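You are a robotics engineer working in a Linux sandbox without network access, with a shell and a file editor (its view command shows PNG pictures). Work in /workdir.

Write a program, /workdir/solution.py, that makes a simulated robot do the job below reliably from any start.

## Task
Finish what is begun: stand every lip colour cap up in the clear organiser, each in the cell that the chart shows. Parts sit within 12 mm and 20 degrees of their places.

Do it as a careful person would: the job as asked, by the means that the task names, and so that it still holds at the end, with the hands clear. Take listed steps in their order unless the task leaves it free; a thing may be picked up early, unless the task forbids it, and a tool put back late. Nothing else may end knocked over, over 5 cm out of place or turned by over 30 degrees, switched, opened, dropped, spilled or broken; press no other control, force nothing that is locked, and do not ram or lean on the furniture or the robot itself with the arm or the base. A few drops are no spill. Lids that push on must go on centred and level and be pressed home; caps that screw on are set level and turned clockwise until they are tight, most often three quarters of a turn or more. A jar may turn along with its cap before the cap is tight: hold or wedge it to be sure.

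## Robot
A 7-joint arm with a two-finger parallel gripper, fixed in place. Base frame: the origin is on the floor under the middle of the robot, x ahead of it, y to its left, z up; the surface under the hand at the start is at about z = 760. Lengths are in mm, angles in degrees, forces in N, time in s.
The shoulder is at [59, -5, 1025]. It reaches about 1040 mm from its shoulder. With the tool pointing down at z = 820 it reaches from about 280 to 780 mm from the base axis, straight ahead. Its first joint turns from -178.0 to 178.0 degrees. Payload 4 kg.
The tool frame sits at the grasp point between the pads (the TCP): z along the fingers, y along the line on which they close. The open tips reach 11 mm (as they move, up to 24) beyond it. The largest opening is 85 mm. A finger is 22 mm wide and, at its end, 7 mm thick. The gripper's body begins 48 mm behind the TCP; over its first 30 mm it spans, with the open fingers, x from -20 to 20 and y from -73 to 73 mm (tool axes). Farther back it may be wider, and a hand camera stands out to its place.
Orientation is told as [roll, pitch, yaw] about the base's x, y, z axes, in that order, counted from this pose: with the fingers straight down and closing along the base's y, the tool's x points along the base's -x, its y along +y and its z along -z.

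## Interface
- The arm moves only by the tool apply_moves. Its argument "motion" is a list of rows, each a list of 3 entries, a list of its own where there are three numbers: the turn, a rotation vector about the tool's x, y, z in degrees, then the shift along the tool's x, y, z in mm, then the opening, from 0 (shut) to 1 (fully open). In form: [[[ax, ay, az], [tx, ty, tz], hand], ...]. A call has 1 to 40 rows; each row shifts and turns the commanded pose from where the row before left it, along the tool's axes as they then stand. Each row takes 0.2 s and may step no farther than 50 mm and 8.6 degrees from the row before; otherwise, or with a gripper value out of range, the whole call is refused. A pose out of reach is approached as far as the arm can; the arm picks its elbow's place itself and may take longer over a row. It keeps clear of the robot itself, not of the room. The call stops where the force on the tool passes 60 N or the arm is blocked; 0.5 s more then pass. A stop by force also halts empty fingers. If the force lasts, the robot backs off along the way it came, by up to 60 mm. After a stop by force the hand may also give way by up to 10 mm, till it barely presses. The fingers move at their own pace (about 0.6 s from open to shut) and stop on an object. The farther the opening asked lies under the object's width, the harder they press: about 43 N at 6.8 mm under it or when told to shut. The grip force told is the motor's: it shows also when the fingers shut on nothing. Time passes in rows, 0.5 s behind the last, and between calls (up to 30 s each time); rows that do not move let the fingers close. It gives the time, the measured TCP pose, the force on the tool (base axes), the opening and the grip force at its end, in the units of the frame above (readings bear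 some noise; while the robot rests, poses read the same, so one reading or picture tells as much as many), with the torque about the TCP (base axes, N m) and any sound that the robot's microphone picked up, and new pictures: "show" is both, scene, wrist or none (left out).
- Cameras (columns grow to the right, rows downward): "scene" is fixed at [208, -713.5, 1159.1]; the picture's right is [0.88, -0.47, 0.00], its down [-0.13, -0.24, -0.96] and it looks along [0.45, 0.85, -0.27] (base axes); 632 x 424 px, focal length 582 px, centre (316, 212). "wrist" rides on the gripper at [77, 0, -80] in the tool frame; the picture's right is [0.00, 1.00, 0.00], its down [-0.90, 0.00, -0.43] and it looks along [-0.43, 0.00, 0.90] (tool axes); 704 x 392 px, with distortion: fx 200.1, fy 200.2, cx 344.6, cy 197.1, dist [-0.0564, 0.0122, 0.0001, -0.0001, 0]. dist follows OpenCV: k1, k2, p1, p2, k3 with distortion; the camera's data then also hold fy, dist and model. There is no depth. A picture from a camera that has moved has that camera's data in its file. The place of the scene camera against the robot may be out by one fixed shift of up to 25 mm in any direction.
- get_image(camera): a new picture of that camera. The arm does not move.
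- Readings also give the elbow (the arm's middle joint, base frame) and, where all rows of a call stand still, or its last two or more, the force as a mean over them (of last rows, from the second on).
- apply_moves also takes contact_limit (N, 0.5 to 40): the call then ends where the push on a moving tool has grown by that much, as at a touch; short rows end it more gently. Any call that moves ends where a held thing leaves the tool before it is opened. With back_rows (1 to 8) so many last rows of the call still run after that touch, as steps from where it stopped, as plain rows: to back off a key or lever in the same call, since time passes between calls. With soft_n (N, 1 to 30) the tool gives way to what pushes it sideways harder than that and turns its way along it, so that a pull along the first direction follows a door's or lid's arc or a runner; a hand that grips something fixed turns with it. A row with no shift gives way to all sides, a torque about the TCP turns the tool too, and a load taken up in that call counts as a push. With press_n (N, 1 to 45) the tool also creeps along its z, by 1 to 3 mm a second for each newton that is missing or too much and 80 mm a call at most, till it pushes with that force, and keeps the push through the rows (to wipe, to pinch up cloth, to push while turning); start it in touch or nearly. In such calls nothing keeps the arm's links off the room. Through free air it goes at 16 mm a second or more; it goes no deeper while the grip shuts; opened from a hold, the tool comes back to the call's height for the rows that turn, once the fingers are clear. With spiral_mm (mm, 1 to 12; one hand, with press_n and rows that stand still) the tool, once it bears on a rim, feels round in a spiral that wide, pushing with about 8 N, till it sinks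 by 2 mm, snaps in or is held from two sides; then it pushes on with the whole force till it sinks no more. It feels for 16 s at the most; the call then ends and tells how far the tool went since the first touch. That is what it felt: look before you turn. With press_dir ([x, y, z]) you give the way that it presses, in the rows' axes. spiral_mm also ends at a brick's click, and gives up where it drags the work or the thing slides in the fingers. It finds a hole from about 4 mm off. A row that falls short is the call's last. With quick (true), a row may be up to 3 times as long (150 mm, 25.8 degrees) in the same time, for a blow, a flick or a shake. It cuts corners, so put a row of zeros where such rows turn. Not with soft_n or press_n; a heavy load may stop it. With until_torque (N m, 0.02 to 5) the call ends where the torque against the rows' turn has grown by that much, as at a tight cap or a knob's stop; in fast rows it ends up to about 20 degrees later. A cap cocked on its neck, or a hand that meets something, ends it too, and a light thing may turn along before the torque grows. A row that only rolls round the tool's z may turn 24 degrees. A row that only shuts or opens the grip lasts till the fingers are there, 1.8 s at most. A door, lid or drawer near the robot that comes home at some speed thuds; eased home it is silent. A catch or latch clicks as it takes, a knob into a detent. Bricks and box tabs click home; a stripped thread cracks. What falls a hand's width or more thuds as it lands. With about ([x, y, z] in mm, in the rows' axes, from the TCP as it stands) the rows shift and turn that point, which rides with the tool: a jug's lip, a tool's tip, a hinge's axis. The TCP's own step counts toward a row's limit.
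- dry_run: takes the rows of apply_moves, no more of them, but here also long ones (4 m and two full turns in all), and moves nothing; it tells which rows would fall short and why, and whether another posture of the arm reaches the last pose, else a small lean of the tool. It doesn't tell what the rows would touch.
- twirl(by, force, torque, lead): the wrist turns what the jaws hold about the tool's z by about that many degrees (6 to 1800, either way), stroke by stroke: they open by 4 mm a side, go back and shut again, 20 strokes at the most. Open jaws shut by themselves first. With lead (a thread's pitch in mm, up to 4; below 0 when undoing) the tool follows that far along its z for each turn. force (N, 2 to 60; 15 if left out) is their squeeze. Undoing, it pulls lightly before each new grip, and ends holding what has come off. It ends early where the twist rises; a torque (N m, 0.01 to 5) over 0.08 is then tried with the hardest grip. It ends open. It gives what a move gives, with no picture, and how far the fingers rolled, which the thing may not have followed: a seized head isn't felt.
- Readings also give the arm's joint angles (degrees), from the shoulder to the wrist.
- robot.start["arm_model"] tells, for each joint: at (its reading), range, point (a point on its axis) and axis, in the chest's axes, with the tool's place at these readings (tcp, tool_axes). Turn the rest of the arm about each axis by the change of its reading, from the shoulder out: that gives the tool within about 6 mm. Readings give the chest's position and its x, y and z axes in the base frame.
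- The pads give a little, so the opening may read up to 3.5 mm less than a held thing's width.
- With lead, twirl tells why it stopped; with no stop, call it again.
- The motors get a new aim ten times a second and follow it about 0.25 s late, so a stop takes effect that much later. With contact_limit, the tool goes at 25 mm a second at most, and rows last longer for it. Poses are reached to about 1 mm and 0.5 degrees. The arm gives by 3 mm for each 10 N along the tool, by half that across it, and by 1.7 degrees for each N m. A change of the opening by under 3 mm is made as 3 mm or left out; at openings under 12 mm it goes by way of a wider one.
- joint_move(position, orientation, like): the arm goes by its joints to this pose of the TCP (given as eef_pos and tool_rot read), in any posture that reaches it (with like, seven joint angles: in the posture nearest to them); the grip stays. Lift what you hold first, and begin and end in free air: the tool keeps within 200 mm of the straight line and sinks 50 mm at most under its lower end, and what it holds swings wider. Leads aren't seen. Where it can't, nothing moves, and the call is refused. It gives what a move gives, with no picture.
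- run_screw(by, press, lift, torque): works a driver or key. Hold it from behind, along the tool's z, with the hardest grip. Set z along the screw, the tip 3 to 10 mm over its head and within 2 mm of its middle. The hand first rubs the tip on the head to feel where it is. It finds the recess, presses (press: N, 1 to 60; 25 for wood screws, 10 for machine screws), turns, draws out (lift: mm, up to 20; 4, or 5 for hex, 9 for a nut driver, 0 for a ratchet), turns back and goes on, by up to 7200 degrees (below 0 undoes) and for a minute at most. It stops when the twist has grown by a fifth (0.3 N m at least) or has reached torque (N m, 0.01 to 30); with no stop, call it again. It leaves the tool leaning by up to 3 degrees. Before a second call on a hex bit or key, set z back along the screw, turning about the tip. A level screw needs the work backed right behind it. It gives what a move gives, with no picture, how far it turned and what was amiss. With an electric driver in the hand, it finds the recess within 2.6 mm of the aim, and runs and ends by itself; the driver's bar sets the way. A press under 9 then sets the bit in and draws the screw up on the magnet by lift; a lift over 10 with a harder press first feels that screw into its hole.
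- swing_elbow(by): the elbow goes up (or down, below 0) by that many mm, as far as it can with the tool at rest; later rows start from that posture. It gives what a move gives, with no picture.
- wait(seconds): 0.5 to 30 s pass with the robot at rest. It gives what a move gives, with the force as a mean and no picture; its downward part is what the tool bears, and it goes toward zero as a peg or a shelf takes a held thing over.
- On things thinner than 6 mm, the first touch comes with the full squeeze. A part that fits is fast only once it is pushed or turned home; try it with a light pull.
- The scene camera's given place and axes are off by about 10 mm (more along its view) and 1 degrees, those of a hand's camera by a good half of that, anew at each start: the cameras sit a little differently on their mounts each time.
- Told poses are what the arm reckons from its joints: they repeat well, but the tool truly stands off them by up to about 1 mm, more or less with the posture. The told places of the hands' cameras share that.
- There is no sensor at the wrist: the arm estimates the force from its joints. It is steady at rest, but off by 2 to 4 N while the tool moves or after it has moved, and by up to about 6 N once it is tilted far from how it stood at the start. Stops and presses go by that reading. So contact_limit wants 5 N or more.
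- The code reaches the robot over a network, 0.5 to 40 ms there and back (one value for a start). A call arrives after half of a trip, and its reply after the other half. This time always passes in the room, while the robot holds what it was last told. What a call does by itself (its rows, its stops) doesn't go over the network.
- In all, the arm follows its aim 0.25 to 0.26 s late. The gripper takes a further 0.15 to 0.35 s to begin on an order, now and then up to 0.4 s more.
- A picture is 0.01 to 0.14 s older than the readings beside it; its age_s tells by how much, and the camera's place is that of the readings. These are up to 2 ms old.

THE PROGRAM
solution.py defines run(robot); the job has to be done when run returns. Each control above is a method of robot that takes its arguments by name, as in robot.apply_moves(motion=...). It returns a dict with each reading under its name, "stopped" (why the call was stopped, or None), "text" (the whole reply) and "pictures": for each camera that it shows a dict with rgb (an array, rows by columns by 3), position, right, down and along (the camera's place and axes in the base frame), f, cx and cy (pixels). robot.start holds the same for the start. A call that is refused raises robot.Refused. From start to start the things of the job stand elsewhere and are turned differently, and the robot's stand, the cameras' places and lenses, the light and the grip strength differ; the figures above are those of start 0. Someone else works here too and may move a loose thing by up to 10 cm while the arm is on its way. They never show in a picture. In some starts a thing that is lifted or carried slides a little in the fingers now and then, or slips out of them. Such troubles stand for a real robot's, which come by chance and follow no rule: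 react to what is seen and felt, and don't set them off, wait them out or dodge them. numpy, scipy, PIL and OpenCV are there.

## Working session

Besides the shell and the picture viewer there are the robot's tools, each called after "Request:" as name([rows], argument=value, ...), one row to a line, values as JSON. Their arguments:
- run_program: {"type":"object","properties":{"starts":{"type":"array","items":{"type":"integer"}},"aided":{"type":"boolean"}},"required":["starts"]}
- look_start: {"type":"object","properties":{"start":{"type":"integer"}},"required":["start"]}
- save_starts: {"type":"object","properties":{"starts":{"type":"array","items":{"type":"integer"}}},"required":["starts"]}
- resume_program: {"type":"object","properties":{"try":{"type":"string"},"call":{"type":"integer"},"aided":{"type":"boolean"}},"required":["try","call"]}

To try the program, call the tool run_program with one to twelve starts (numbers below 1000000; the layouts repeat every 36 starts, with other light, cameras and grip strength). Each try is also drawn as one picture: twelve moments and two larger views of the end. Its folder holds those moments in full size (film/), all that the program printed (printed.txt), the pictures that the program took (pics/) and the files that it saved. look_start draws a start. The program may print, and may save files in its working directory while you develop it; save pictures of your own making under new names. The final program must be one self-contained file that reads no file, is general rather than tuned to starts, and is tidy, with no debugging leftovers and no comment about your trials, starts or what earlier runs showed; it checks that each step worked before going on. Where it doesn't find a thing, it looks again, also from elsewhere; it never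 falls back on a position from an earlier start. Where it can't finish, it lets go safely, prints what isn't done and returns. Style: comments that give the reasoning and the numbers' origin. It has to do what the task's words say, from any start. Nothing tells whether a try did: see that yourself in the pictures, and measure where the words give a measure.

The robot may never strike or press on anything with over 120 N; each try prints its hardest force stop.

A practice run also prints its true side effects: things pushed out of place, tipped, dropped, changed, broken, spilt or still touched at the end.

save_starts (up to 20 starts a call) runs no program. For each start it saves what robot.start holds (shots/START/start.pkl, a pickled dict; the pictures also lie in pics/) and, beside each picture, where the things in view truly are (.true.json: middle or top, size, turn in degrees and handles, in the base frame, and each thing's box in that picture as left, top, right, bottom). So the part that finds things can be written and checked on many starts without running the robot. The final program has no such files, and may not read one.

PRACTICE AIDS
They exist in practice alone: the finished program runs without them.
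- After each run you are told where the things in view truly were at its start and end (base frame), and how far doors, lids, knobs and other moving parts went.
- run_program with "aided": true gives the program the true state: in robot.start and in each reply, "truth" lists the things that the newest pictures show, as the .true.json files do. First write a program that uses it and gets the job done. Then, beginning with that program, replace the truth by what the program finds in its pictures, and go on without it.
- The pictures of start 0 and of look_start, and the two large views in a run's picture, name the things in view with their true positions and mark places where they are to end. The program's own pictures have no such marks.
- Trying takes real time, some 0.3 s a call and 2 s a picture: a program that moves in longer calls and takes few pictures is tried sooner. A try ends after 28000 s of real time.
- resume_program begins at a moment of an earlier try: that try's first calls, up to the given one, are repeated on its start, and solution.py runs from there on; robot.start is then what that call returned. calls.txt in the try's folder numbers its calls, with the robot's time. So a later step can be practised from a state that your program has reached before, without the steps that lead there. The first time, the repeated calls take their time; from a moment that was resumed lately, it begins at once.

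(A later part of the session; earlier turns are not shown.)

```bash
cd /workdir; cat src/d_camera.py dev/e_tubes.tpl
```

```text
# ---------------------------------------------------------------- the hand camera

# Where the camera nominally sits in the tool frame; the axes are the picture's right, down and along.
NOMINAL_MOUNT = Pose(np.array([77.1, 0.0, -80.6]), turn("y", -25.49) @ turn("z", 90))

# Straight edges of the outline of the open gripper's +y half (tool frame, from - to), ordered so that the
# background lies on the same side of each. They were measured in the hand camera's pictures.
FINGER_EDGES = np.array([
    [[9.52, -43.67, 8.75], [9.54, -48.60, 8.76]], [[-5.65, -42.55, 10.48], [6.62, -42.56, 10.48]],
    [[-10.99, -42.53, -24.60], [-10.99, -42.55, 4.85]], [[6.67, -55.90, -6.80], [6.67, -56.04, -21.80]],
    [[11.76, -73.70, -42.36], [11.76, -71.07, -63.28]], [[6.52, -61.90, -31.55], [6.52, -66.46, -33.22]],
    [[9.62, -8.44, -48.71], [9.63, -14.52, -48.69]], [[9.62, -0.97, -50.56], [9.62, -6.66, -49.03]],
    [[16.85, -39.73, -55.67], [16.85, -35.74, -60.37]]])


class View:
    """A picture of the hand camera, with the tool's pose, the opening and the held tube at that moment."""

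    def __init__(self, picture, tool, opening, mount, held=None):
        self.rgb = picture["rgb"].astype(np.float32)
        self.grey = self.rgb.mean(axis=2)
        self.focal = np.array([picture["f"], picture["fy"]])
        self.centre = np.array([picture["cx"], picture["cy"]]) - 0.5        # told from a pixel's corner
        self.distortion = picture["dist"]
        self.tool, self.opening, self.held = tool, opening, held
        self.mount_at(mount)

    def mount_at(self, mount):
        self.camera = Pose(self.tool.to_base(mount.at), self.tool.axes @ mount.axes)

    def project(self, points):
        """Pixels (column, row) of base-frame points; far outside the picture for those that it can't show."""
        x, y, depth = np.moveaxis(self.camera.to_own(points), -1, 0)
        x, y = x / np.maximum(depth, 1), y / np.maximum(depth, 1)
        r2 = np.minimum(x * x + y * y, 6)       # the picture's corners lie at 5; beyond, the polynomial is void
        k1, k2, p1, p2, _ = self.distortion
        gain = 1 + r2 * (k1 + r2 * k2)
        lens = np.stack([x * gain + 2 * p1 * x * y + p2 * (r2 + 2 * x * x),
                         y * gain + p1 * (r2 + 2 * y * y) + 2 * p2 * x * y], axis=-1)
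        return lens * self.focal + self.centre

    def inside(self, pixels):
        return ((pixels > 3) & (pixels < np.array(self.grey.shape[::-1]) - 4)).all(axis=-1)

    def silhouette(self, bodies, grow):
        """Mask of convex bodies, each given by points in the base frame, grown by some pixels."""
        mask = np.zeros(self.grey.shape, np.uint8)
        for points in bodies:
            pixels = np.clip(self.project(points), -2000, 2000).round().astype(np.int32)
            cv2.fillConvexPoly(mask, cv2.convexHull(pixels), 1)
        return cv2.dilate(mask, np.ones((2 * grow + 1, 2 * grow + 1), np.uint8)) > 0

    def open_sky(self):
        """1 where neither the gripper nor what it holds hides the scene, else 0."""
        return self.past_hand([self.held.surface()] if self.held else [])

    def past_hand(self, bodies):
        """1 where neither the gripper nor these bodies (tool frame) hide the scene, else 0."""
        parts = finger_parts(round(self.opening)) + [PALM] + bodies
        mask = ~self.silhouette([self.tool.to_base(part) for part in parts], grow=2)
        mask[:2] = mask[-2:] = mask[:, :2] = mask[:, -2:] = False
        return mask.astype(np.float32)

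    def tones(self):
        """Per pixel: lightness, redness and yellowness against the bare table near it (see tones_of). That takes
        out the exposure, the colour cast and the light's fall-off toward the wall."""
        logs = np.log(cv2.resize(self.rgb, None, fx=0.25, fy=0.25, interpolation=cv2.INTER_AREA) + 1)
        lightness = logs.mean(axis=2)
        tint = logs - lightness[..., None]
        slope = np.hypot(*np.gradient(lightness))
        table = (slope < 0.03) & (self.open_sky[2::4, 2::4] > 0) & (abs(tint).max(axis=2) < 0.15)
        table[0, 0] = True
        cast = np.median(tint[table], axis=0)
        table &= abs(tint - cast).max(axis=2) < 0.04
        field = np.full_like(lightness, np.median(lightness[table]) if table.any() else 0)
        for tolerance in (0.6, 0.25):
            weight = (table & (abs(lightness - field) < tolerance)).astype(np.float32)
            field = field + cv2.GaussianBlur(weight * (lightness - field), (0, 0), 9) / (
                cv2.GaussianBlur(weight, (0, 0), 9) + 0.01)
        return tones_of(self.rgb / cv2.resize(np.exp(field[..., None] + cast), self.grey.shape[::-1]))


def tones_of(colours):
    """Log lightness, redness and yellowness of colours given as fractions of the table's. The added 0.25 keeps
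    the grain of dark things small."""
    red, green, blue = np.moveaxis(np.log((colours + 0.25) / 1.25), -1, 0)
    return np.stack([(red + green + blue) / 3, red - green, green - blue], axis=-1).astype(np.float32)


def sample(image, pixels):
    """The image at pixels of any array shape, interpolated."""
    flat = pixels.reshape(-1, 2).astype(np.float32)
    rows = np.resize(flat, (-(-len(flat) // 1024), 1024, 2))        # OpenCV limits the side of a map
    values = cv2.remap(image, rows, None, cv2.INTER_LINEAR, borderMode=cv2.BORDER_REPLICATE)
    return values.reshape((-1,) + image.shape[2:])[:len(flat)].reshape(pixels.shape[:-1] + image.shape[2:])


def across(view, points, directions):
    """Pixels of points on lines in space, and the lines' unit normals in the picture."""
    pixels = view.project(points)
    tangent = unit(view.project(points + 0.2 * unit(directions)) - pixels + 1e-9)
    return pixels, np.stack([-tangent[..., 1], tangent[..., 0]], axis=-1)


def strongest(grey, pixels, normals, reach, order):
    """Within reach (pixels) along each normal: where the picture brightens fastest (order 1) or has its
    brightest thin line (order 2), to a fraction of a pixel, and how strongly; 0 where there is no such peak."""
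    steps = np.arange(-reach - 3, reach + 3.01, 0.25)
    tangents = normals[:, ::-1] * [1, -1]
    grid = pixels[:, None, None] + normals[:, None, None] * steps[:, None, None]
    grid = grid + tangents[:, None, None] * np.array([[-1.0], [0.0], [1.0]])
    profile = map_coordinates(grey, [grid[..., 1], grid[..., 0]], order=3, mode="nearest").mean(axis=2)
    response = gaussian_filter1d(profile, 3.2, axis=1, order=order, truncate=6) * (4 if order == 1 else -16)
    peak = 12 + response[:, 12:-12].argmax(axis=1)
    before, at, after = (response[np.arange(len(peak)), peak + k] for k in (-1, 0, 1))
    offset = steps[peak] + 0.125 * (before - after) / np.minimum(before - 2 * at + after, -1e-9)
    is_peak = (at > before) & (at > after)
    return pixels + normals * np.where(is_peak, offset, 0)[:, None], np.where(is_peak, at, 0)


def calibrate_mount(views):
    """The camera's true place on the hand, from the open fingers' outline in several pictures of the table.
    It sits up to about 12 mm and 0.8 degrees off the nominal one, far more than a cell forgives."""
    # The gripper is the only thing that is dark in all the pictures.
    grey = np.sort([view.grey for view in views], axis=0)[-3:].mean(axis=0)
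    view = View({"rgb": grey[..., None], "f": views[0].focal[0], "fy": views[0].focal[1],
                 "cx": views[0].centre[0] + 0.5, "cy": views[0].centre[1] + 0.5, "dist": views[0].distortion},
                Pose(np.zeros(3), np.eye(3)), 85, NOMINAL_MOUNT)
    edges = np.concatenate([FINGER_EDGES, FINGER_EDGES[:, ::-1] * [1, -1, 1]])
    directions = np.repeat(edges[:, 1] - edges[:, 0], 8, axis=0)
    points = np.linspace(edges[:, 0], edges[:, 1], 8, axis=1).reshape(-1, 3)

    def mount(error):
        axes = NOMINAL_MOUNT.axes @ Rotation.from_rotvec(error[3:6], degrees=True).as_matrix()
        return Pose(NOMINAL_MOUNT.to_base(error[:3]), axes)

    shifts = np.array(list(itertools.product(np.arange(-18, 18.1, 1.2), repeat=3)))
    normals = across(view, points, directions)[1][1::3]
    pixels = view.project(points[1::3] - (shifts @ NOMINAL_MOUNT.axes.T)[:, None])
    log_grey = np.log(grey + 10)
    contrast = sample(log_grey, pixels + 3 * normals) - sample(log_grey, pixels - 3 * normals)
    contrast = np.where(view.inside(pixels), np.minimum(contrast, 0.8), 0.4)       # the palm may be out of frame
    error = np.r_[shifts[contrast.mean(axis=1).argmax()], 0, 0, 0, 0]
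    for reach in (5, 3, 2):
        view.mount_at(mount(error))
        pixels, normals = across(view, points, directions)
        found, strength = strongest(grey, pixels, normals, reach, order=1)
        good = (strength > 0.06 * np.median(grey)) & view.inside(pixels)

        def misfit(error):      # the seventh number is how far blur widens the outline; the tail is the prior
            view.mount_at(mount(error))
            gaps = ((view.project(points) - found) * normals).sum(axis=1) + error[6]
            return np.r_[gaps[good], error * [0.03, 0.03, 0.03, 0.4, 0.4, 0.4, 0.5]]

        error = least_squares(misfit, error, loss="soft_l1", f_scale=0.3).x
    if good.sum() < max(50, 0.8 * view.inside(pixels).sum()) or np.median(abs(misfit(error))) > 0.4:
        return None
    return mount(error)
# ---------------------------------------------------------------- the lip colours

class Kind:
    """One lip colour: its size, and its colours from the foot to the top of the cap."""

    def __init__(self, name, width, faces, bands, square=False):
        self.name, self.width, self.square = name, width, square
        self.radius = width / 2
        ends, colours = zip(*(band.split(":") for band in bands.split()))
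        self.length = float(ends[-1])
        self.faces = self.tones_from(faces.split())
        fine = np.arange(0, self.length, 0.25)
        blurred = gaussian_filter1d(self.tones_from(colours)[np.searchsorted(np.array(ends, float), fine)], 4, axis=0)
        self.stations = np.linspace(2, self.length - 2, round(self.length / 2))
        self.tones = blurred[(self.stations * 4).astype(int)]

    @staticmethod
    def tones_from(colours):
        return tones_of(np.array([list(bytes.fromhex(colour)) for colour in colours]) / 128)


#KINDS


@dataclass
class Tube:
    kind: Kind
    foot: np.ndarray        # the middle of its lower end
    axis: np.ndarray        # unit vector from the foot to the cap

    def at(self, distance):
        return self.foot + np.multiply.outer(distance, self.axis)

    @property
    def top(self):
        return self.at(self.kind.length)

    @property
    def middle(self):
        return self.at(self.kind.length / 2)

    def seen_from(self, pose):
        """The tube in the base frame, if it is given in the frame of this pose."""
        return Tube(self.kind, pose.to_base(self.foot), pose.axes @ self.axis)

    def relative_to(self, pose):
        return Tube(self.kind, pose.to_own(self.foot), self.axis @ pose.axes)

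    def sides(self):
        """Two unit vectors across the tube; the first is level, or along y for a standing one."""
        side = unit(np.cross(UP, self.axis) if abs(self.axis[2]) < 0.7 else np.cross(self.axis, level(0)))
        return side, np.cross(self.axis, side)

    def surface(self, start=0.0):
        """Points on its flank, from this far over the foot to the top."""
        side, over = self.sides()
        ring = level(np.arange(0, 360, 45))[:, :2]
        ring = self.kind.radius * (ring.round() if self.kind.square else ring) @ [side, over]
        return (self.at(np.linspace(start, self.kind.length, 12))[:, None] + ring).reshape(-1, 3)

    def distance(self, points):
        """Signed distance of points from the tube's surface."""
        offset = points - self.middle
        side, over = (abs(offset @ vector) for vector in self.sides())
        radial = (np.maximum(side, over) if self.kind.square else np.hypot(side, over)) - self.kind.radius
        axial = abs(offset @ self.axis) - self.kind.length / 2
        return np.minimum(np.maximum(radial, axial), 0) + np.hypot(np.maximum(radial, 0), np.maximum(axial, 0))


def nearest(tubes, points, distance=Tube.distance):
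    """Distance of each point from the nearest of the tubes; anything over 30 mm counts as 30."""
    flat = points.reshape(-1, 3)
    result = np.full(len(flat), 30.0)
    for tube in tubes:
        close = np.flatnonzero((abs(flat - tube.middle) < abs(tube.axis) * tube.kind.length / 2 + 42).all(axis=1))
        if len(close):
            result[close] = np.minimum(result[close], distance(tube, flat[close]))
    return result.reshape(points.shape[:-1])


def lying(kind, x, y, heading):
    """The tube on the table with its middle at x, y and its cap toward the heading."""
    axis = level(heading)
    return Tube(kind, np.array([x, y, TABLE + kind.radius]) - axis * kind.length / 2, axis)


TONE_SPREAD = np.array([0.11, 0.035, 0.035])      # how far a tube's tones scatter between pictures
OUTLINE_WEIGHT = 0.35       # makes a clear outline, about 1.5 strong, count half as much as perfect colours


def likeness(differences):
    """1 for equal tones, falling toward 0; a print or a glint costs no more than any other mismatch."""
    return 1 / (1 + ((differences / TONE_SPREAD) ** 2).sum(axis=-1) / 6)


def look_along(view, kind, feet, axes, visible):
    """What a picture shows where the tube would be, for many guessed poses. Returns the tones and the visibility
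    of three groups of spots: across each station (out, in, three in the middle, in, out), at each end (in, out)
    and on each end face (two near its rim, where the black lipstick's ends differ)."""
    to_camera = view.camera.at - feet
    along = (to_camera * axes).sum(axis=1, keepdims=True)
    facing = unit(to_camera - along * axes)
    side = np.cross(axes, facing)
    half = np.full((len(feet), 1), kind.radius)
    if kind.square:
        half = half * np.where(abs(axes[:, 2:]) < 0.1, abs(facing[:, 2:]) + abs(side[:, 2:]), 1)
    step = max(0.9, 1.1 * np.linalg.norm(to_camera[0]) / view.focal[0])       # a little over a pixel
    lateral = half * [-1, -1, -0.45, 0, 0.45, 1, 1] + step * np.array([-1, 1, 0, 0, 0, -1, 1])
    rise = kind.radius * np.array([0, 0, 0.89, 1, 0.89, 0, 0])
    section = lateral[..., None] * side[:, None] + rise[:, None] * facing[:, None]
    body = (feet[:, None] + kind.stations[:, None] * axes[:, None])[:, :, None] + section[:, None]
    centres = feet[:, None] + np.array([[0], [kind.length]]) * axes[:, None]
    outward = np.array([[-1], [1]]) * axes[:, None]
    shown = (unit(view.camera.at - centres) * outward).sum(axis=-1)       # > 0 where the end face is in sight
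    # The outline of an end is its far rim where the face shows, else its near rim.
    rims = centres - 0.85 * kind.radius * np.sign(shown)[..., None] * facing[:, None]
    stride = (step / np.sqrt(1.01 - shown ** 2))[..., None] * outward
    ends = np.stack([rims - stride, rims + stride], axis=2)
    faces = centres[:, :, None] + np.array([[-0.7], [0.7]]) * kind.radius * side[:, None, None]
    pixels = [view.project(points) for points in (body, ends, faces)]
    tones = [sample(view.tones, spots) for spots in pixels]
    seen = [sample(visible, spots) for spots in pixels]
    seen[2] = seen[2] * np.clip((shown - 0.25) * 4, 0, 1)[..., None]
    return tones, seen


def evidence(view, kind, feet, axes, visible):
    """How well each guessed pose explains the picture: summed colour likeness, summed outline strength, and the
    weight of the spots that are in sight."""
    (body, ends, faces), (body_seen, ends_seen, faces_seen) = look_along(view, kind, feet, axes, visible)
    seen = body_seen[:, :, 2:5].min(axis=2)
    differences = body[:, :, 2:5].mean(axis=2) - kind.tones
    # Shade darkens a tube as a whole, so most of the common difference in lightness is forgiven.
    shade = (np.clip(differences[..., 0], -0.25, 0.25) * seen).sum(axis=1) / (seen.sum(axis=1) + 1e-6)
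    differences[..., 0] -= 0.7 * shade[:, None]
    colour = (likeness(differences) * seen).sum(axis=1)
    colour += (likeness((faces - kind.faces[:, None]) / 2) * faces_seen).sum(axis=(1, 2))

    def contrast(a, b):
        return np.log1p(np.linalg.norm((a - b) * [1, 1.5, 1.5], axis=-1) / 0.12)

    # An edge whose inner side is unlike the tube's middle is rather a neighbour's, beyond a dark gap.
    outer, inner, middle = body[:, :, [0, 6]], body[:, :, [1, 5]], body[:, :, [2, 4]]
    sides = (contrast(outer, inner) - 0.5 * contrast(inner, middle) + 0.3) * body_seen[:, :, [0, 6]]
    caps = contrast(ends[:, :, 0], ends[:, :, 1]) * ends_seen.min(axis=2)
    outline = sides.mean(axis=2).sum(axis=1) + 4 * caps.sum(axis=1)
    return colour, outline, seen.sum(axis=1) + faces_seen.sum(axis=(1, 2))


def rate(sights, kind, feet, axes):
    """Mean colour likeness, mean outline strength and the share in sight, over several (view, visible) pairs."""
    colour, outline, weight = np.sum([evidence(view, kind, feet, axes, visible) for view, visible in sights], axis=0)
    return colour / (weight + 2), outline / (weight + 2), weight / len(kind.stations)


class Match(NamedTuple):
    """A fitted tube with its rating."""
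    tube: Tube
    colour: float
    outline: float
    share: float

    @property
    def score(self):
        return self.colour + OUTLINE_WEIGHT * self.outline


def fit(sights, kind, poses, guesses, steps, rounds=3, pull=0.0):
    """Pattern search from the best of the guesses, which poses() turns into feet and axes: try every combination of
    one step down, none or up, and halve the steps when none wins. Straying from zero costs pull for each unit."""

    def best_of(guesses):
        colour, outline, _ = rate(sights, kind, *poses(guesses))
        return (colour + OUTLINE_WEIGHT * outline - pull * np.linalg.norm(guesses, axis=1)).argmax()

    guesses = np.array(list(guesses), float)
    best, steps = guesses[best_of(guesses)], np.array(steps, float)
    pattern = np.array(list(itertools.product((0, -1, 1), repeat=len(best))))
    for _ in range(4 * rounds):
        winner = best_of(best + pattern * steps)
        best = best + pattern[winner] * steps
        if winner == 0:
            steps, rounds = steps / 2, rounds - 1
        if rounds == 0:
            break
    feet, axes = poses(best[None])
    return Match(Tube(kind, feet[0], axes[0]), *(value[0] for value in rate(sights, kind, feet, axes)))


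def fit_lying(sights, tube, reach=0.0, rounds=3):
    """The lying tube's best pose within about reach of this one."""
    kind, heading, side = tube.kind, bearing(tube.axis), tube.sides()[0]

    def poses(guesses):     # along, across, turn
        axes = level(heading + guesses[:, 2])
        return tube.middle + guesses[:, :1] * tube.axis + guesses[:, 1:2] * side - axes * kind.length / 2, axes

    count = int(reach / 1.5)
    shifts = 1.5 * np.arange(-count, count + 1)
    guesses = itertools.product(shifts[count % 2::2], shifts, (-6, -3, 0, 3, 6) if count else (0,))
    return fit(sights, kind, poses, guesses, (1.6, 1.2, 1.6), rounds)


def either_way(sights, tube, reach=0.0):
    """The better fit of the lying tube as it is and end for end."""
    return max((fit_lying(sights, guess, reach) for guess in (tube, Tube(tube.kind, tube.top, -tube.axis))),
               key=lambda match: match.score)


def fit_upright(sights, tube):
    """The best pose of a tube that stands in a cell, or leans in it as far as the walls allow."""

    def poses(guesses):     # lean toward x and toward y, about a point 12 mm up, and a shift of the whole
        axes = unit(np.c_[np.tan(np.radians(guesses[:, :2])), np.ones(len(guesses))])
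        return tube.at(12) - 12 * axes + np.clip(guesses[:, 2:], -4, 4) @ np.eye(3)[:2], axes

    leans = np.arange(-24, 25, 4) * min(1, (24 - tube.kind.width) / 10)
    return fit(sights, tube.kind, poses, itertools.product(leans, leans, [0], [0]), (2, 2, 1.5, 1.5), 2, pull=0.004)


def fit_held(view):
    """The best pose of a tube that is held by its cap and may have turned between the pads. The cap's first
    30 mm lie in the fingers' deep shade, and are left out."""
    tube, length, side = view.held.seen_from(view.tool), view.held.kind.length, view.tool.axes[:, 1]

    def poses(guesses):     # droop and skew
        droop, skew = np.tan(np.radians(guesses)).T
        axes = unit(tube.axis + np.outer(droop, np.cross(side, tube.axis)) + np.outer(skew, side))
        return tube.at(length - 8) - (length - 8) * axes, axes

    guesses = itertools.product(range(-39, 40, 3), range(-14, 15, 2))
    return fit([(view, view.past_hand([view.held.surface(length - 30)]))], tube.kind, poses, guesses, (1.5, 1), pull=0.004)


def best_sights(sights, tube, count):
    """The nearest few of the (view, visible) pairs that show most of the tube."""
    spots = tube.at(np.linspace(0, tube.kind.length, 10))

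    def badness(sight):
        view, visible = sight
        hidden = 1 - sample(visible, view.project(spots)).mean()
        return np.linalg.norm(view.camera.at - tube.middle) * (1 + 2 * hidden)

    return sorted(sights, key=badness)[:count]


# ---------------------------------------------------------------- finding the lip colours on the table

MAP_CORNER, MAP_CELL, MAP_SHAPE = np.array([300.0, -480.0]), 1.5, (460, 760)       # x to 990, y to 660


def map_points(height):
    cells = np.stack(np.indices(MAP_SHAPE), axis=-1)
    return np.concatenate([MAP_CORNER + MAP_CELL * cells, np.full(MAP_SHAPE + (1,), height)], axis=-1)


def map_pixels(points):
    return ((points[..., :2] - MAP_CORNER) / MAP_CELL)[..., ::-1]


def mosaic(sights):
    """Tones from above at the height of a lying tube: in each cell the median of the three nearest pictures, so
    that what stands higher, and thus elsewhere in each picture, fades."""
    points = map_points(TABLE + 10)
    tones, distances = [], []
    for view, visible in sights:
        pixels = view.project(points)
        tones.append(sample(view.tones, pixels))
        distances.append(np.linalg.norm(points - view.camera.at, axis=-1) + 1e4 * (sample(visible, pixels) < 0.99))
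    order = np.argsort(distances, axis=0)[:3]
    distances = np.take_along_axis(np.array(distances), order, axis=0)
    tones = np.take_along_axis(np.array(tones), order[..., None], axis=0)
    tones = np.where((distances > 1.6 * distances[0])[..., None], tones[0], tones)
    return np.median(tones, axis=0) * (distances[0] < 1e4)[..., None]


def opened(mask, width, least_area):
    """The map without its parts that are narrower than width (mm) or smaller than least_area (square mm)."""
    size = 2 * round(width / MAP_CELL / 2) + 1
    disc = cv2.getStructuringElement(cv2.MORPH_ELLIPSE, (size, size))
    mask = cv2.morphologyEx(mask.astype(np.uint8), cv2.MORPH_OPEN, disc)
    _, labels, stats, _ = cv2.connectedComponentsWithStats(mask)
    return (mask > 0) & (stats[labels, cv2.CC_STAT_AREA] * MAP_CELL ** 2 > least_area)


def bare_table(tones):
    """Where the mosaic is plain and has the table's grey."""
    smooth = cv2.GaussianBlur(tones, (0, 0), 1.2)
    plain = np.hypot(*np.gradient(smooth[..., 0])) < 0.012
    return plain & (abs(smooth) < [0.3, 0.025, 0.025]).all(axis=-1) & tones.any(axis=-1)


def guesses_for(kinds, tones, region, count):
    """For each kind the most promising lying poses, from a sweep of its colours over the mosaic."""
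    tones = cv2.GaussianBlur(tones, (0, 0), 1.0)
    slopes = np.stack(np.gradient(tones * np.float32([1, 1.5, 1.5]), axis=(0, 1)), axis=-1)
    busy = cv2.blur(np.linalg.norm(slopes, axis=(2, 3)), (9, 9)) > 0.022
    busy &= region
    busy[1::2] = busy[:, 1::2] = busy[:45] = busy[-45:] = busy[:, :45] = busy[:, -45:] = False
    cells = np.flatnonzero(busy)
    stations = np.arange(-60, 61, 3.0)
    spans = np.array([abs(stations) < kind.length / 2 - 1.5 for kind in kinds] * 2, np.float32)
    spans /= spans.sum(axis=1, keepdims=True)
    wanted = np.array([[np.interp(sign * stations + kind.length / 2, kind.stations, tone) for tone in kind.tones.T]
                       for sign in (1, -1) for kind in kinds], np.float32).transpose(0, 2, 1) / TONE_SPREAD
    weighted = (wanted * spans[..., None]).reshape(len(spans), -1).T.astype(np.float32)
    scaled = (tones / TONE_SPREAD).astype(np.float32).reshape(-1, 3)
    best = np.full((len(cells), len(kinds)), -np.inf)
    best_heading = np.zeros(best.shape)
    for heading in range(0, 180, 5):
        axis, side = level(heading)[:2], level(heading + 90)[:2]

        def line(offset):
            steps = ((stations[:, None] * axis + offset * side) / MAP_CELL).round().astype(int)
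            return cells[:, None] + steps @ [MAP_SHAPE[1], 1]

        found = scaled[line(0)]
        misfit = (found ** 2).sum(axis=2) @ spans.T + ((wanted ** 2).sum(axis=2) * spans).sum(axis=1)
        misfit -= 2 * found.reshape(len(cells), -1) @ weighted
        edges = np.log1p(np.linalg.norm(slopes @ side.astype(np.float32), axis=2) / 0.04).ravel()
        outline = np.minimum(edges[line(-7.5)] @ spans.T, edges[line(7.5)] @ spans.T)
        scores = 1 / (1 + misfit / 6) + OUTLINE_WEIGHT * outline
        for flip, score in zip((0, 180), np.split(scores, 2, axis=1)):
            best_heading[score > best] = heading + flip
            best = np.maximum(best, score)
    places = map_points(0).reshape(-1, 3)[cells, :2]
    guesses = []
    for kind, score, headings in zip(kinds, best.T, best_heading.T):
        for _ in range(count):
            i = score.argmax()
            guesses.append(lying(kind, *places[i], headings[i]))
            score[np.linalg.norm(places - places[i], axis=1) < 12] = -np.inf
    return guesses


def find_tubes(sights, tones, region, kinds):
    """The set of lying tubes, one of each kind at most and none in another, that explains the pictures best."""
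    options, worths = [], []
    for guess in guesses_for(kinds, tones, region, 6) if kinds else ():
        near = best_sights(sights, guess, 3)
        tube, colour, outline, share = fit_lying(near, guess, rounds=1)
        if colour > 0.5:
            tube, colour, outline, share = either_way(near, tube)
        # A print on the chart can pass for a tube in one picture, but not in three from different places.
        worth = colour + OUTLINE_WEIGHT * min(outline, 0.9) - 0.75 - 0.2 * max(0, 2.6 - share)
        if worth > 0:
            options.append(tube)
            worths.append(worth * tube.kind.length)
    if not options:
        return []
    cores = np.array([tube.at(np.linspace(6, tube.kind.length - 6, 15)) for tube in options])
    clash = np.array([tube.distance(cores).min(axis=1) < 1 for tube in options])
    clash |= np.array([[a.kind is b.kind for a in options] for b in options])
    pairs = np.eye(len(options))[np.argwhere(np.triu(clash | clash.T, 1))].sum(axis=1)
    chosen = milp(-np.array(worths), integrality=1, bounds=(0, 1), constraints=(pairs, 0, 1) if len(pairs) else None).x
    return [either_way(best_sights(sights, tube, 4), tube, 4.5).tube
            for tube in itertools.compress(options, chosen > 0.5)]
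```

```bash
cd /workdir; cat src/f_organiser.py src/g_scene.py
```

```text
# ---------------------------------------------------------------- the organiser

# Its own frame lies on the table under its middle, x toward its back. It is a stair of 4 rows of 6 cells; the
# sizes were measured in the hand camera's pictures and the floors by touch.
CELL_PITCH, CELL_WIDTH, HALF_DEPTH, HALF_WIDTH = 25.0, 23.0, 51.0, 76.0
FLOORS = (2.0, 11.0, 20.0, 29.0)        # from the front row to the back row


def rim_height(x):
    return np.minimum(47.6 + 0.4 * x, 63)


def cell_floor(row, column):
    """The middle of a cell's floor; row 0 is the front one and column 0 the left one as the robot sees them."""
    return np.array([(row - 1.5) * CELL_PITCH, (2.5 - column) * CELL_PITCH, FLOORS[row]])


def cell_of(kind):
    """(row, column) of the cell that the chart gives to this kind."""
    line, column = divmod(KINDS.index(kind), 6)
    return 3 - line, column


def rim_marks():
    """Points on the walls' upper edges, which show as thin bright lines, with the edges' directions and rows."""
    marks = []
    for row, step in itertools.product(range(4), (-6, -2, 2, 6)):
        x = cell_floor(row, 0)[0]
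        marks += [(x - 12.5, y + step, rim_height(x - 12.5), 0, 1, 0, row) for y in np.arange(-62.5, 63, 25)]
        marks += [(x + step, y, rim_height(x + step), 1, 0, 0.4, row) for y in np.arange(-75, 76, 25)]
    marks = np.array(marks)
    return marks[:, :3], marks[:, 3:6], marks[:, 6]


RIM_POINTS, RIM_DIRECTIONS, RIM_ROWS = rim_marks()


def organiser_at(x, y, heading):
    return Pose(np.array([x, y, TABLE]), turn("z", heading))


def organiser_outline(organiser):
    corners = itertools.product((-HALF_DEPTH, HALF_DEPTH), (-HALF_WIDTH, HALF_WIDTH), (0, 1))
    return organiser.to_base(np.array([(x, y, top * rim_height(x)) for x, y, top in corners]))


def guess_organiser(sights):
    """Sweep the grid of rims over maps of thin bright lines, one map for each row's height. The open side faces
    the robot, as its chart does."""
    lines = np.zeros((4, 2) + MAP_SHAPE, np.float32)
    for row in range(4):
        points = map_points(TABLE + rim_height(cell_floor(row, 0)[0] - 6))
        total = 1e-3
        for view, visible in sights:
            pixels = view.project(points)
            lightness = sample(view.tones[..., 0], pixels)
            weight = sample(visible, pixels) * np.exp(-(np.linalg.norm(points - view.camera.at, axis=-1) / 250) ** 2)
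            total = total + weight
            for way in (0, 1):
                flanks = np.roll(lightness, 2, axis=way), np.roll(lightness, -2, axis=way)
                ridge = np.clip(lightness - np.maximum(*flanks), 0, 0.04) * (np.minimum(*flanks) > -0.15)
                lines[row, way] += weight * ridge
        lines[row] /= total + 0.1
    best = (-np.inf, None)
    for heading in range(-24, 25, 2):
        cells = (RIM_POINTS @ turn("z", heading).T)[:, :2] / MAP_CELL
        score = np.zeros((MAP_SHAPE[0] - 130, MAP_SHAPE[1] - 130), np.float32)
        for (i, j), row, direction in zip(cells.round().astype(int) + 65, RIM_ROWS, RIM_DIRECTIONS):
            score += lines[int(row), int(direction[0]), i:i + score.shape[0], j:j + score.shape[1]]
        place = MAP_CORNER + MAP_CELL * (np.array(np.unravel_index(score.argmax(), score.shape)) + 65)
        best = max(best, (score.max(), (*place, heading)))
    return organiser_at(*best[1])


def rims_in_sight(view, visible, organiser, standing):
    """Which marks are near enough to show, and behind neither the hand nor a standing tube."""
    to_eye = organiser.to_own(view.camera.at) - RIM_POINTS
    rays = RIM_POINTS + np.arange(4, 140, 6.0)[:, None, None] * unit(to_eye)
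    return ((np.linalg.norm(to_eye, axis=1) < 330) & (nearest(standing, rays).min(axis=0) > 1.5)
            & (sample(visible, view.project(organiser.to_base(RIM_POINTS))) > 0.99))


def fit_organiser(sights, guess, standing):
    """The organiser's pose from its rims within a few mm of the guess, and the share of the rims in sight that
    were found there. The standing tubes are given in its own frame."""
    start = np.array([*guess.at[:2], bearing(guess.axes[:, 0])])
    place, seen = start, [rims_in_sight(view, visible, guess, standing) for view, visible in sights]
    for reach in (4, 2.5, 1.5):
        organiser, matches, in_sight = organiser_at(*place), [], 0
        for (view, _), marks in zip(sights, seen):
            pixels, normals = across(view, organiser.to_base(RIM_POINTS), RIM_DIRECTIONS @ organiser.axes.T)
            found, strength = strongest(view.grey, pixels, normals, reach, order=2)
            flanks = [sample(view.tones[..., 0], found + side * normals) for side in (-2.5, 2.5)]
            marks = marks & (abs(flanks[0] - flanks[1]) < 0.2)      # an edge behind a rim would draw it aside
            good = marks & (strength > 0.015 * sample(view.grey, pixels))
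            matches.append((view, RIM_POINTS[good], found[good], normals[good]))
            in_sight += marks.sum()

        def misfit(place):      # the tail is a weak pull toward the guess, for when few rims show
            organiser = organiser_at(*place)
            gaps = [((view.project(organiser.to_base(points)) - found) * normals).sum(axis=1)
                    for view, points, found, normals in matches]
            return np.concatenate(gaps + [0.3 * (place - start)])

        place = least_squares(misfit, place, loss="cauchy", f_scale=0.5).x
    return organiser_at(*place), (abs(misfit(place)[:-3]) < 0.8).sum() / max(in_sight, 30)
# ---------------------------------------------------------------- what is where

BEGUN = [kind for kind in KINDS[:6] if kind.name != "square beige"]      # these stand in the back row already


def room_beside(tube, points):
    """Room for a finger tip that comes down beside a lying tube. A tip that overlaps a round flank a little rolls
    it aside; one that overlaps an end or a square tube lands on it, so such overlaps count several times."""
    offset = points - tube.middle
    side, over = abs(offset @ tube.sides()[0]), np.maximum(offset[..., 2], 0)
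    radial = (np.maximum(side, over) if tube.kind.square else np.hypot(side, over)) - tube.kind.radius
    if tube.kind.square:
        radial = np.minimum(radial, 3 * radial - 3)
    return np.maximum(radial, 3 * (abs(offset @ tube.axis) - tube.kind.length / 2) - 4)


@dataclass
class Scene:
    organiser: Pose
    standing: dict          # kind: its tube in the organiser's frame
    lying: dict             # kind: its tube on the table
    furniture: np.ndarray   # map of the signed distance from the chart, the wall, the boxes and the unseen

    @staticmethod
    def upright(kind):
        return Tube(kind, cell_floor(*cell_of(kind)), UP)

    def standing_tubes(self):
        return [tube.seen_from(self.organiser) for tube in self.standing.values()]

    def without(self, kind):
        return replace(self, standing={k: tube for k, tube in self.standing.items() if k is not kind},
                       lying={k: tube for k, tube in self.lying.items() if k is not kind})

    def sight(self, view, within=math.inf):
        """(view, mask of what is hidden neither by the hand nor by a tube that stands within this level distance
        of the camera)."""
        tubes = [tube for tube in self.standing_tubes() if math.dist(tube.top[:2], view.camera.at[:2]) < within]
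        return view, view.open_sky * ~view.silhouette([tube.surface() for tube in tubes], grow=2)

    def sights_of(self, views, tube):
        """The views with masks of what hides this standing tube."""
        others = self.without(tube.kind)
        return [others.sight(view, math.dist(tube.top[:2], view.camera.at[:2])) for view in views]

    def find_upright(self, views, kind, cell):
        """The best match for a tube of this kind in this cell."""
        tube = Tube(kind, cell_floor(*cell), UP).seen_from(self.organiser)
        return fit_upright(self.sights_of(views, tube), tube)

    def agreement(self, views):
        """The mean colour likeness of what shows of the standing tubes."""
        ratings = np.array([rate(self.sights_of(views, tube), tube.kind, tube.foot[None], tube.axis[None])
                            for tube in self.standing_tubes()])[..., 0]
        return ratings[:, 0] @ ratings[:, 2] / (ratings[:, 2].sum() + 0.1)

    def find_organiser(self, views, guess, step):
        """Refit the organiser at the guess or, failing that, a step beside it. The rims give the exact pose, but
        look alike from cell to cell; the standing tubes tell which cell is which."""
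        sights, options = [(view, view.open_sky) for view in views], []
        for shift in itertools.product((0, -step, step), repeat=2):
            organiser, share = fit_organiser(sights, guess.moved(guess.axes[:, :2] @ shift), self.standing.values())
            near = sorted(views, key=lambda view: math.dist(view.camera.at, organiser.at))[:3]
            if share > 0.35 and (agreement := replace(self, organiser=organiser).agreement(near)) > 0.5:
                options.append((share + agreement, organiser))
                if share > 0.75:
                    break
        if options:
            self.organiser = max(options, key=lambda option: option[0])[1]
        return bool(options)

    def map_table(self, views):
        """Find the lip colours that are still to do. Whatever else is not table, the flat green mat or the
        organiser is taken to be tall furniture."""
        sights = [self.sight(view) for view in views]
        tones, points = mosaic(sights), map_points(TABLE + 8)
        smooth = cv2.GaussianBlur(tones, (0, 0), 1.2)
        bare, by_organiser = bare_table(tones), self.from_organiser(points) < 28
        wide_open = opened(bare, 18, 2000) | by_organiser       # larger than any blank patch of the chart
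        region = distance_transform_edt(~wide_open) * MAP_CELL < 70     # half of the widest heap
        kinds = [kind for kind in KINDS if kind not in self.standing]
        found = find_tubes(sights, tones, region, kinds)
        self.lying = {tube.kind: tube for tube in found}
        mat = (smooth[..., 1] < -0.08) & (smooth[..., 2] > 0.28)
        clear = opened(bare, 9, 0) | mat | by_organiser | (nearest(found, points) < 20)
        clear |= points[..., 0] < 420       # the table's front edge and the floor before it
        solid = opened(~clear, 16, 1200)
        self.furniture = MAP_CELL * (distance_transform_edt(~solid) - distance_transform_edt(solid)).astype(np.float32)

    def from_furniture(self, points):
        over = points[..., 2] - (TABLE + 300)       # the chart, 270 mm high, is the tallest thing before the wall
        return np.maximum(sample(self.furniture, map_pixels(points)), np.where(points[..., 0] < 900, over, -99))

    def from_organiser(self, points):
        x, y, z = np.moveaxis(self.organiser.to_own(points), -1, 0)
        gaps = np.stack([abs(x) - HALF_DEPTH, abs(y) - HALF_WIDTH, 0.93 * (z - rim_height(x))])
        return np.linalg.norm(np.maximum(gaps, 0), axis=0) + np.minimum(gaps.max(axis=0), 0)

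    def from_cells(self, points):
        """Distance from the organiser and what stands in it."""
        return np.minimum(self.from_organiser(points), nearest(self.standing_tubes(), points))

    def from_things(self, points):
        return np.minimum(self.from_cells(points), nearest(self.lying.values(), points))
```

```bash
cd /workdir; cat src/h_grips.py src/i_hand.py
```

```text
# ---------------------------------------------------------------- choosing grips

AMPLE = 3.0     # more room than this is worth nothing: tubes are located and poses reached to about 1 mm
FINGER_GAPS = np.array([4.0, 3, 2, 1, 0, -1, -2, -3, -4])
SLANT = 28.0    # between the fingers and a tube that is to be stood up: any less and the wrist meets the table


@dataclass
class Grip:
    pose: Pose
    opening: float      # on the way down
    room: float         # the least room anywhere; below 0 the fingers have to wedge tubes apart
    cost: float


def grip_pose(tube, axes, station, floor_gap):
    """The TCP's pose with the middle between the finger tips at this distance from the tube's foot, and the
    pads' lowest corner floor_gap over the table."""
    width = tube.kind.width
    drop = PAD_HALF_WIDTH * abs(axes[2, 0]) + (width / 2 + 3 + PAD_THICKNESS) * abs(axes[2, 1])
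    tips = tube.at(station)
    rise = np.cross(tube.axis, axes[:, 1])
    tips = tips + rise * (TABLE + floor_gap + drop - tips[2]) / rise[2]
    return Pose(tips - tip_reach(width) * axes[:, 2], axes)


def finger_gaps(scene, tube, pose):
    """For each finger the gap to the tube that leaves it most room, and the least room of the two."""
    gaps, rooms = [], []
    for pad, side in zip(finger_parts(round(tube.kind.width)), (1, -1)):
        points = pose.to_base(pad[pad[:, 2] > 0]) + side * FINGER_GAPS[:, None, None] * pose.axes[:, 1]
        room = np.minimum(nearest([tube, *scene.lying.values()], points, room_beside),
                          scene.from_organiser(points) - 1).min(axis=1)
        best = np.minimum(room, AMPLE + 0.5).argmax()
        gaps.append(FINGER_GAPS[best])
        rooms.append(room[best])
    return gaps, min(rooms)


def hand_room(scene, pose, opening):
    """Room for all of the hand but its pads. Nothing here overhangs, so the way straight down is free if its end
    is. The fingers' sloping backs may push lying tubes aside; the furniture's outline is rough, so it gets five
    times the margin."""
    parts = finger_parts(round(opening))
    backs, rest = pose.to_base(np.concatenate(parts[2:4])), pose.to_base(np.concatenate(parts[4:] + [HAND_BODY]))
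    points = np.concatenate([backs, rest])
    return min(2 * scene.from_cells(points).min() - 4, nearest(scene.lying.values(), rest).min() - 3,
               nearest(scene.lying.values(), backs).min() + 5, scene.from_furniture(points).min() / 5,
               rest[:, 2].min() - TABLE - 3)


def contact_length(tube, pose):
    """How long a stretch of the tube's axis lies between the pads."""
    x, _, z = pose.to_own(tube.at(np.arange(0.5, tube.kind.length))).T
    return ((abs(x) < PAD_HALF_WIDTH) & (z < tip_reach(tube.kind.width) - 1)).sum()


def best_grip(scene, arm, tube, options):
    """The roomiest and plainest grip among (cost, pose) options, each centred on the tube; None if none is in
    reach."""
    scene, best = scene.without(tube.kind), None
    scene.lying = {kind: other for kind, other in scene.lying.items() if math.dist(other.middle, tube.middle) < 320}
    for cost, pose in sorted(options, key=lambda option: option[0]):
        if best and cost >= best.cost:
            break
        (left, right), room = finger_gaps(scene, tube, pose)
        if best and cost + AMPLE - room >= best.cost:
            continue
        pose, opening = pose.moved((left - right) / 2 * pose.axes[:, 1] * [1, 1, 0]), tube.kind.width + left + right
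        postures = [arm.posture(pose.moved(lift * UP)) for lift in (0, 45)]
        if None in postures:
            continue
        room = min(room, hand_room(scene, pose, opening), AMPLE)
        cost += AMPLE - room + 0.2 * max(awkwardness for _, awkwardness in postures)
        if not best or cost < best.cost:
            best = Grip(pose, opening, room, cost)
    return best


def carrying_grip(scene, arm, tube, biases=()):
    """A grip from above, anywhere along the tube, to move it to a free spot. Each (pose, cost) of the biases adds
    its cost to the grips that are like it."""
    half, options = tube.kind.length / 2, []
    for along, flip, pitch, roll in itertools.product(np.linspace(-half, half, 15), (0, 180),
                                                      (0, -12, 12, -25, 25, -36, 36),
                                                      (0,) if tube.kind.square else (0, -10, 10)):
        pose = grip_pose(tube, attitude(bearing(tube.axis) + flip, pitch, roll), half + along, floor_gap=1.2)
        contact = contact_length(tube, pose)
        if contact >= 8:
            cost = 0.6 * (along / half) ** 2 + 0.012 * abs(pitch) + 0.06 * abs(roll) + 0.15 * max(0, 16 - contact)
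            options.append((cost + sum(extra for other, extra in biases if pose.near(other, 12, 16)), pose))
    return best_grip(scene, arm, tube, options)


def slanting_pose(tube, slant, depth):
    """The pose of a low grip from behind the cap, with the tips' middle this deep under the top of the cap."""
    return grip_pose(tube, attitude(bearing(tube.axis), 90 - slant), tube.kind.length - depth, floor_gap=0.6)


def standing_grip(scene, arm, tube, slant, depth):
    return best_grip(scene, arm, tube, [(0, slanting_pose(tube, slant, depth))])


def grip_depth(scene, kind):
    """How deep under the top of the cap to grip a tube that is to be stood up: deep is safer, but the fingers
    should end up beside little more than the tops of its neighbours in the row."""
    tube = scene.upright(kind)
    tops = [other.top[2] for other in scene.standing.values() if np.linalg.norm(other.foot - tube.foot) < 26]
    return np.clip(tube.top[2] - max(tops, default=0) + 5, 13, 21)


def placing_pose(scene, held, lift=0.0, shift=0.0):
    """The TCP's pose that stands the held tube (given in the tool frame) in its cell, lift over the floor and
    shifted to the left. The hand leans toward the robot, over the rows that are still empty."""
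    slant = math.degrees(math.atan2(-held.axis[0], -held.axis[2]))
    axes = scene.organiser.axes @ attitude(0, -slant)
    foot = scene.organiser.to_base(scene.upright(held.kind).foot + [0, shift, lift])
    return Pose(foot - axes @ held.foot, axes)


def in_hand(tube, pose):
    """The tube in the tool frame once the fingers have shut on it at this pose, which centres it between them."""
    own = tube.relative_to(pose)
    axis = unit(own.axis * [1, 0, 1])
    station = -own.foot @ own.axis
    return Tube(tube.kind, own.at(station) * [1, 0, 1] - station * axis, axis)


def slant_for(scene, arm, kind):
    """The steeper the hand stands at a near cell, the less the arm has to fold."""
    tube = lying(kind, 0, 0, 0)
    for slant in (SLANT, 26, 24, 23):
        held = in_hand(tube, slanting_pose(tube, slant, 17))
        if all(arm.posture(placing_pose(scene, held, lift)) for lift in (0, 45)):
            break
    return slant


def free_spot(scene, arm, held, grip_axes, origin):
    """The TCP's pose that lays the held tube down where a slanting grip has ample room, or failing that merely
    clear of everything; None if there is no such spot. The cap points roughly at the robot, for a plain posture."""
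    kind, axis = held.kind, grip_axes @ held.axis
    slant, depth = slant_for(scene, arm, kind), grip_depth(scene, kind)
    spots = []
    for x, y in itertools.product(range(470, 741, 15), range(-400, 561, 15)):
        spots += [(math.dist((x, y), origin[:2]) / 500 + abs(math.hypot(x, y) - 700) / 100 + abs(twist) / 60,
                   lying(kind, x, y, bearing((x, y)) + 180 + twist)) for twist in (0, -25, 25, -50, 50)]
    spots = [tube for _, tube in sorted(spots, key=lambda spot: spot[0])]
    cores = np.array([tube.at(np.linspace(0, kind.length, 6)) for tube in spots])
    clear = (scene.from_things(cores).min(axis=1) > 29) & (scene.from_furniture(cores).min(axis=1) > 60)
    clear &= scene.from_organiser(cores).min(axis=1) > 75       # it has yet to fill up
    fallback = None
    for tube in itertools.islice(itertools.compress(spots, clear), 1500):
        axes = turn("z", bearing(tube.axis) - bearing(axis)) @ grip_axes
        pose = Pose(tube.middle - axes @ held.middle, axes)
        if fallback and not arm.posture(slanting_pose(tube, slant, depth)):
            continue
        if all(arm.posture(pose.moved(lift * UP)) for lift in (0, 45)) and hand_room(scene, pose, kind.width + 8) > AMPLE:
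            grip = standing_grip(scene, arm, tube, slant, depth)
            if grip and grip.room >= AMPLE and grip.cost < 0.3:
                return pose
            fallback = fallback or pose
    return fallback


def seating(scene, held):
    """(lift, shift) at which to let go of the held tube: as near the floor as the fingers get beside the
    neighbours, using the cell's play to the side if that helps."""
    play = max(0.0, (CELL_WIDTH - held.kind.width) / 2 - 2)
    fingers = hand_points(held.kind.width)
    others = scene.standing_tubes()
    for lift in np.arange(0.5, 20, 1.5):
        for shift in (0, play / 2, -play / 2, play, -play):
            if nearest(others, placing_pose(scene, held, lift, shift).to_base(fingers)).min() > 1.5:
                return lift, shift
    return lift, 0
# ---------------------------------------------------------------- moving

SWING_ROOM = 26.0       # a swing's path is known to about 10 mm at the hand, and less well at a held tube's foot


class Mishap(Exception):
    """Things are not as they were thought to be: a tube has gone, slipped out or is in the way."""


class Hand:
    """The arm's controls, and what the gripper holds."""

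    def __init__(self, robot):
        self.robot, self.reply = robot, robot.start
        self.arm = Arm(robot.start)
        self.mount = NOMINAL_MOUNT
        self.order = 85.0       # the opening last asked for
        self.held = None        # the tube between the fingers, in the tool frame
        self.level = None       # tool axes at which it lies level

    @property
    def pose(self):
        return Pose.read(self.reply)

    @property
    def joints(self):
        return np.array(self.reply["joint angles"])

    @property
    def opening(self):
        return self.reply["grip_width"]

    def take_reply(self, reply):
        """Keep the readings, and notice a lost tube: the pads give by 3.5 mm at most."""
        self.reply = reply
        if self.held and self.opening < self.held.kind.width - 4.5:
            name, self.held = self.held.kind.name, None
            raise Mishap(f"{name} slipped out of the fingers")

    def slide(self, *targets, opening=None, step=45.0, **options):
        """Set the opening, then go in straight lines through the poses. True if nothing stopped the move."""
        rows, pose = [], self.pose
        if opening is not None:
            self.order = opening
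        still = [[0, 0, 0], [0, 0, 0], self.order / 85]
        if opening is not None or not targets:
            rows.append(still)
        for target in targets:
            twist = Rotation.from_matrix(pose.axes.T @ target.axes).as_rotvec(degrees=True)
            count = math.ceil(max(np.linalg.norm(target.at - pose.at) / step, np.linalg.norm(twist) / 7, 0.1))
            for i in range(count):
                axes = pose.axes @ Rotation.from_rotvec(twist * i / count, degrees=True).as_matrix()
                rows.append([(twist / count).tolist(), ((target.at - pose.at) @ axes / count).tolist(), still[2]])
            rows.append(still)      # the arm lags by a row, and would cut the corner
            pose = target
        for first in range(0, len(rows), 40):
            self.take_reply(self.robot.apply_moves(motion=rows[first:first + 40], **options))
            if self.reply["stopped"]:
                return False
        return True

    def swing(self, pose, joints, longest=75.0):
        """Go by the joints. The robot promises its path only to 200 mm and may refuse a long one, so the way is
        cut into legs along the straight line between the two postures."""
        first = self.joints
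        legs = math.ceil(np.linalg.norm(joints - first) / longest + 1e-6)
        for leg, via in enumerate(np.linspace(first, joints, legs + 1)[1:], 1):
            stop = pose if leg == legs else self.arm.forward(via)[0]
            orientation = Rotation.from_matrix(stop.axes @ FINGERS_DOWN).as_euler("xyz", degrees=True)
            try:
                self.take_reply(self.robot.joint_move(position=stop.at.tolist(), orientation=orientation.tolist(),
                                                      like=via.tolist()))
            except self.robot.Refused:
                if longest < 20:
                    raise Mishap("the arm finds no way") from None
                self.swing(stop, via, np.linalg.norm(via - self.joints) / 1.9)
            if self.reply["stopped"]:
                raise Mishap("the arm was stopped on its way")

    def look(self, *targets, opening=None):
        """Slide, and return the hand camera's view from there."""
        self.slide(*targets, opening=opening, show="wrist")
        return View(self.reply["pictures"]["wrist"], self.pose, self.opening, self.mount)

    def travel(self, scene, target):
        """Go by the joints to the target, or to a pose from which a straight slide reaches it. The way is as low
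        as is safe, so that a tube that slips out does not fall far."""
        body = hand_points(max(self.opening, self.order))[::3]
        if self.held:
            body = np.concatenate([body, self.held.surface()])

        def room(poses):
            points = np.array([pose.to_base(body) for pose in poses])
            return np.array([min(scene.from_things(points).min(), points[..., 2].min() - TABLE),
                             scene.from_furniture(points).min()])

        def exits(pose):
            """Poses above and nearer the robot that a straight slide joins to this one, the closest first."""
            floor, inward = np.minimum(room([pose]) - 1, 4), -level(bearing(pose.at))
            for rise, pull in itertools.product((0, 25, 50, 85, 120, 160, 200), (0, 30, 70, 130)):
                shift = rise * UP + pull * inward
                if self.arm.posture(pose.moved(shift)):
                    if (room([pose.moved(shift * part) for part in np.linspace(0.1, 1, 10)]) >= floor).all():
                        yield rise + 0.6 * pull, pose.moved(shift), room([pose.moved(shift)])

        def shortfall(rooms):
            return np.maximum([SWING_ROOM, 14] - rooms, 0) @ [1, 0.3]

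        here, best = self.pose, None
        pairs = itertools.product([(0, here, room([here]))] + [way for way in exits(here) if way[0]], exits(target))
        ways = [(30 * shortfall(np.minimum(a[2], b[2])) + a[0] + b[0], a[0] + b[0], a[1], b[1]) for a, b in pairs]
        for least_cost, detour, start, end in sorted(ways, key=lambda way: way[0]):
            if best and least_cost >= best[0]:
                break
            first = self.joints if start is here else self.arm.posture(start, self.joints)[0]
            last = self.arm.posture(end, first)[0]
            path = np.linspace(first, last, 3 + int(abs(last - first).max() / 4))
            cost = 30 * shortfall(room([self.arm.forward(joints)[0] for joints in path])) + detour
            if not best or cost < best[0]:
                best = cost, start, end, last
        if not best:
            raise Mishap("a pose is out of reach")
        _, start, end, last = best
        if start is not here and not self.slide(start):
            raise Mishap("the arm was stopped on its way")
        self.swing(end, last)
```

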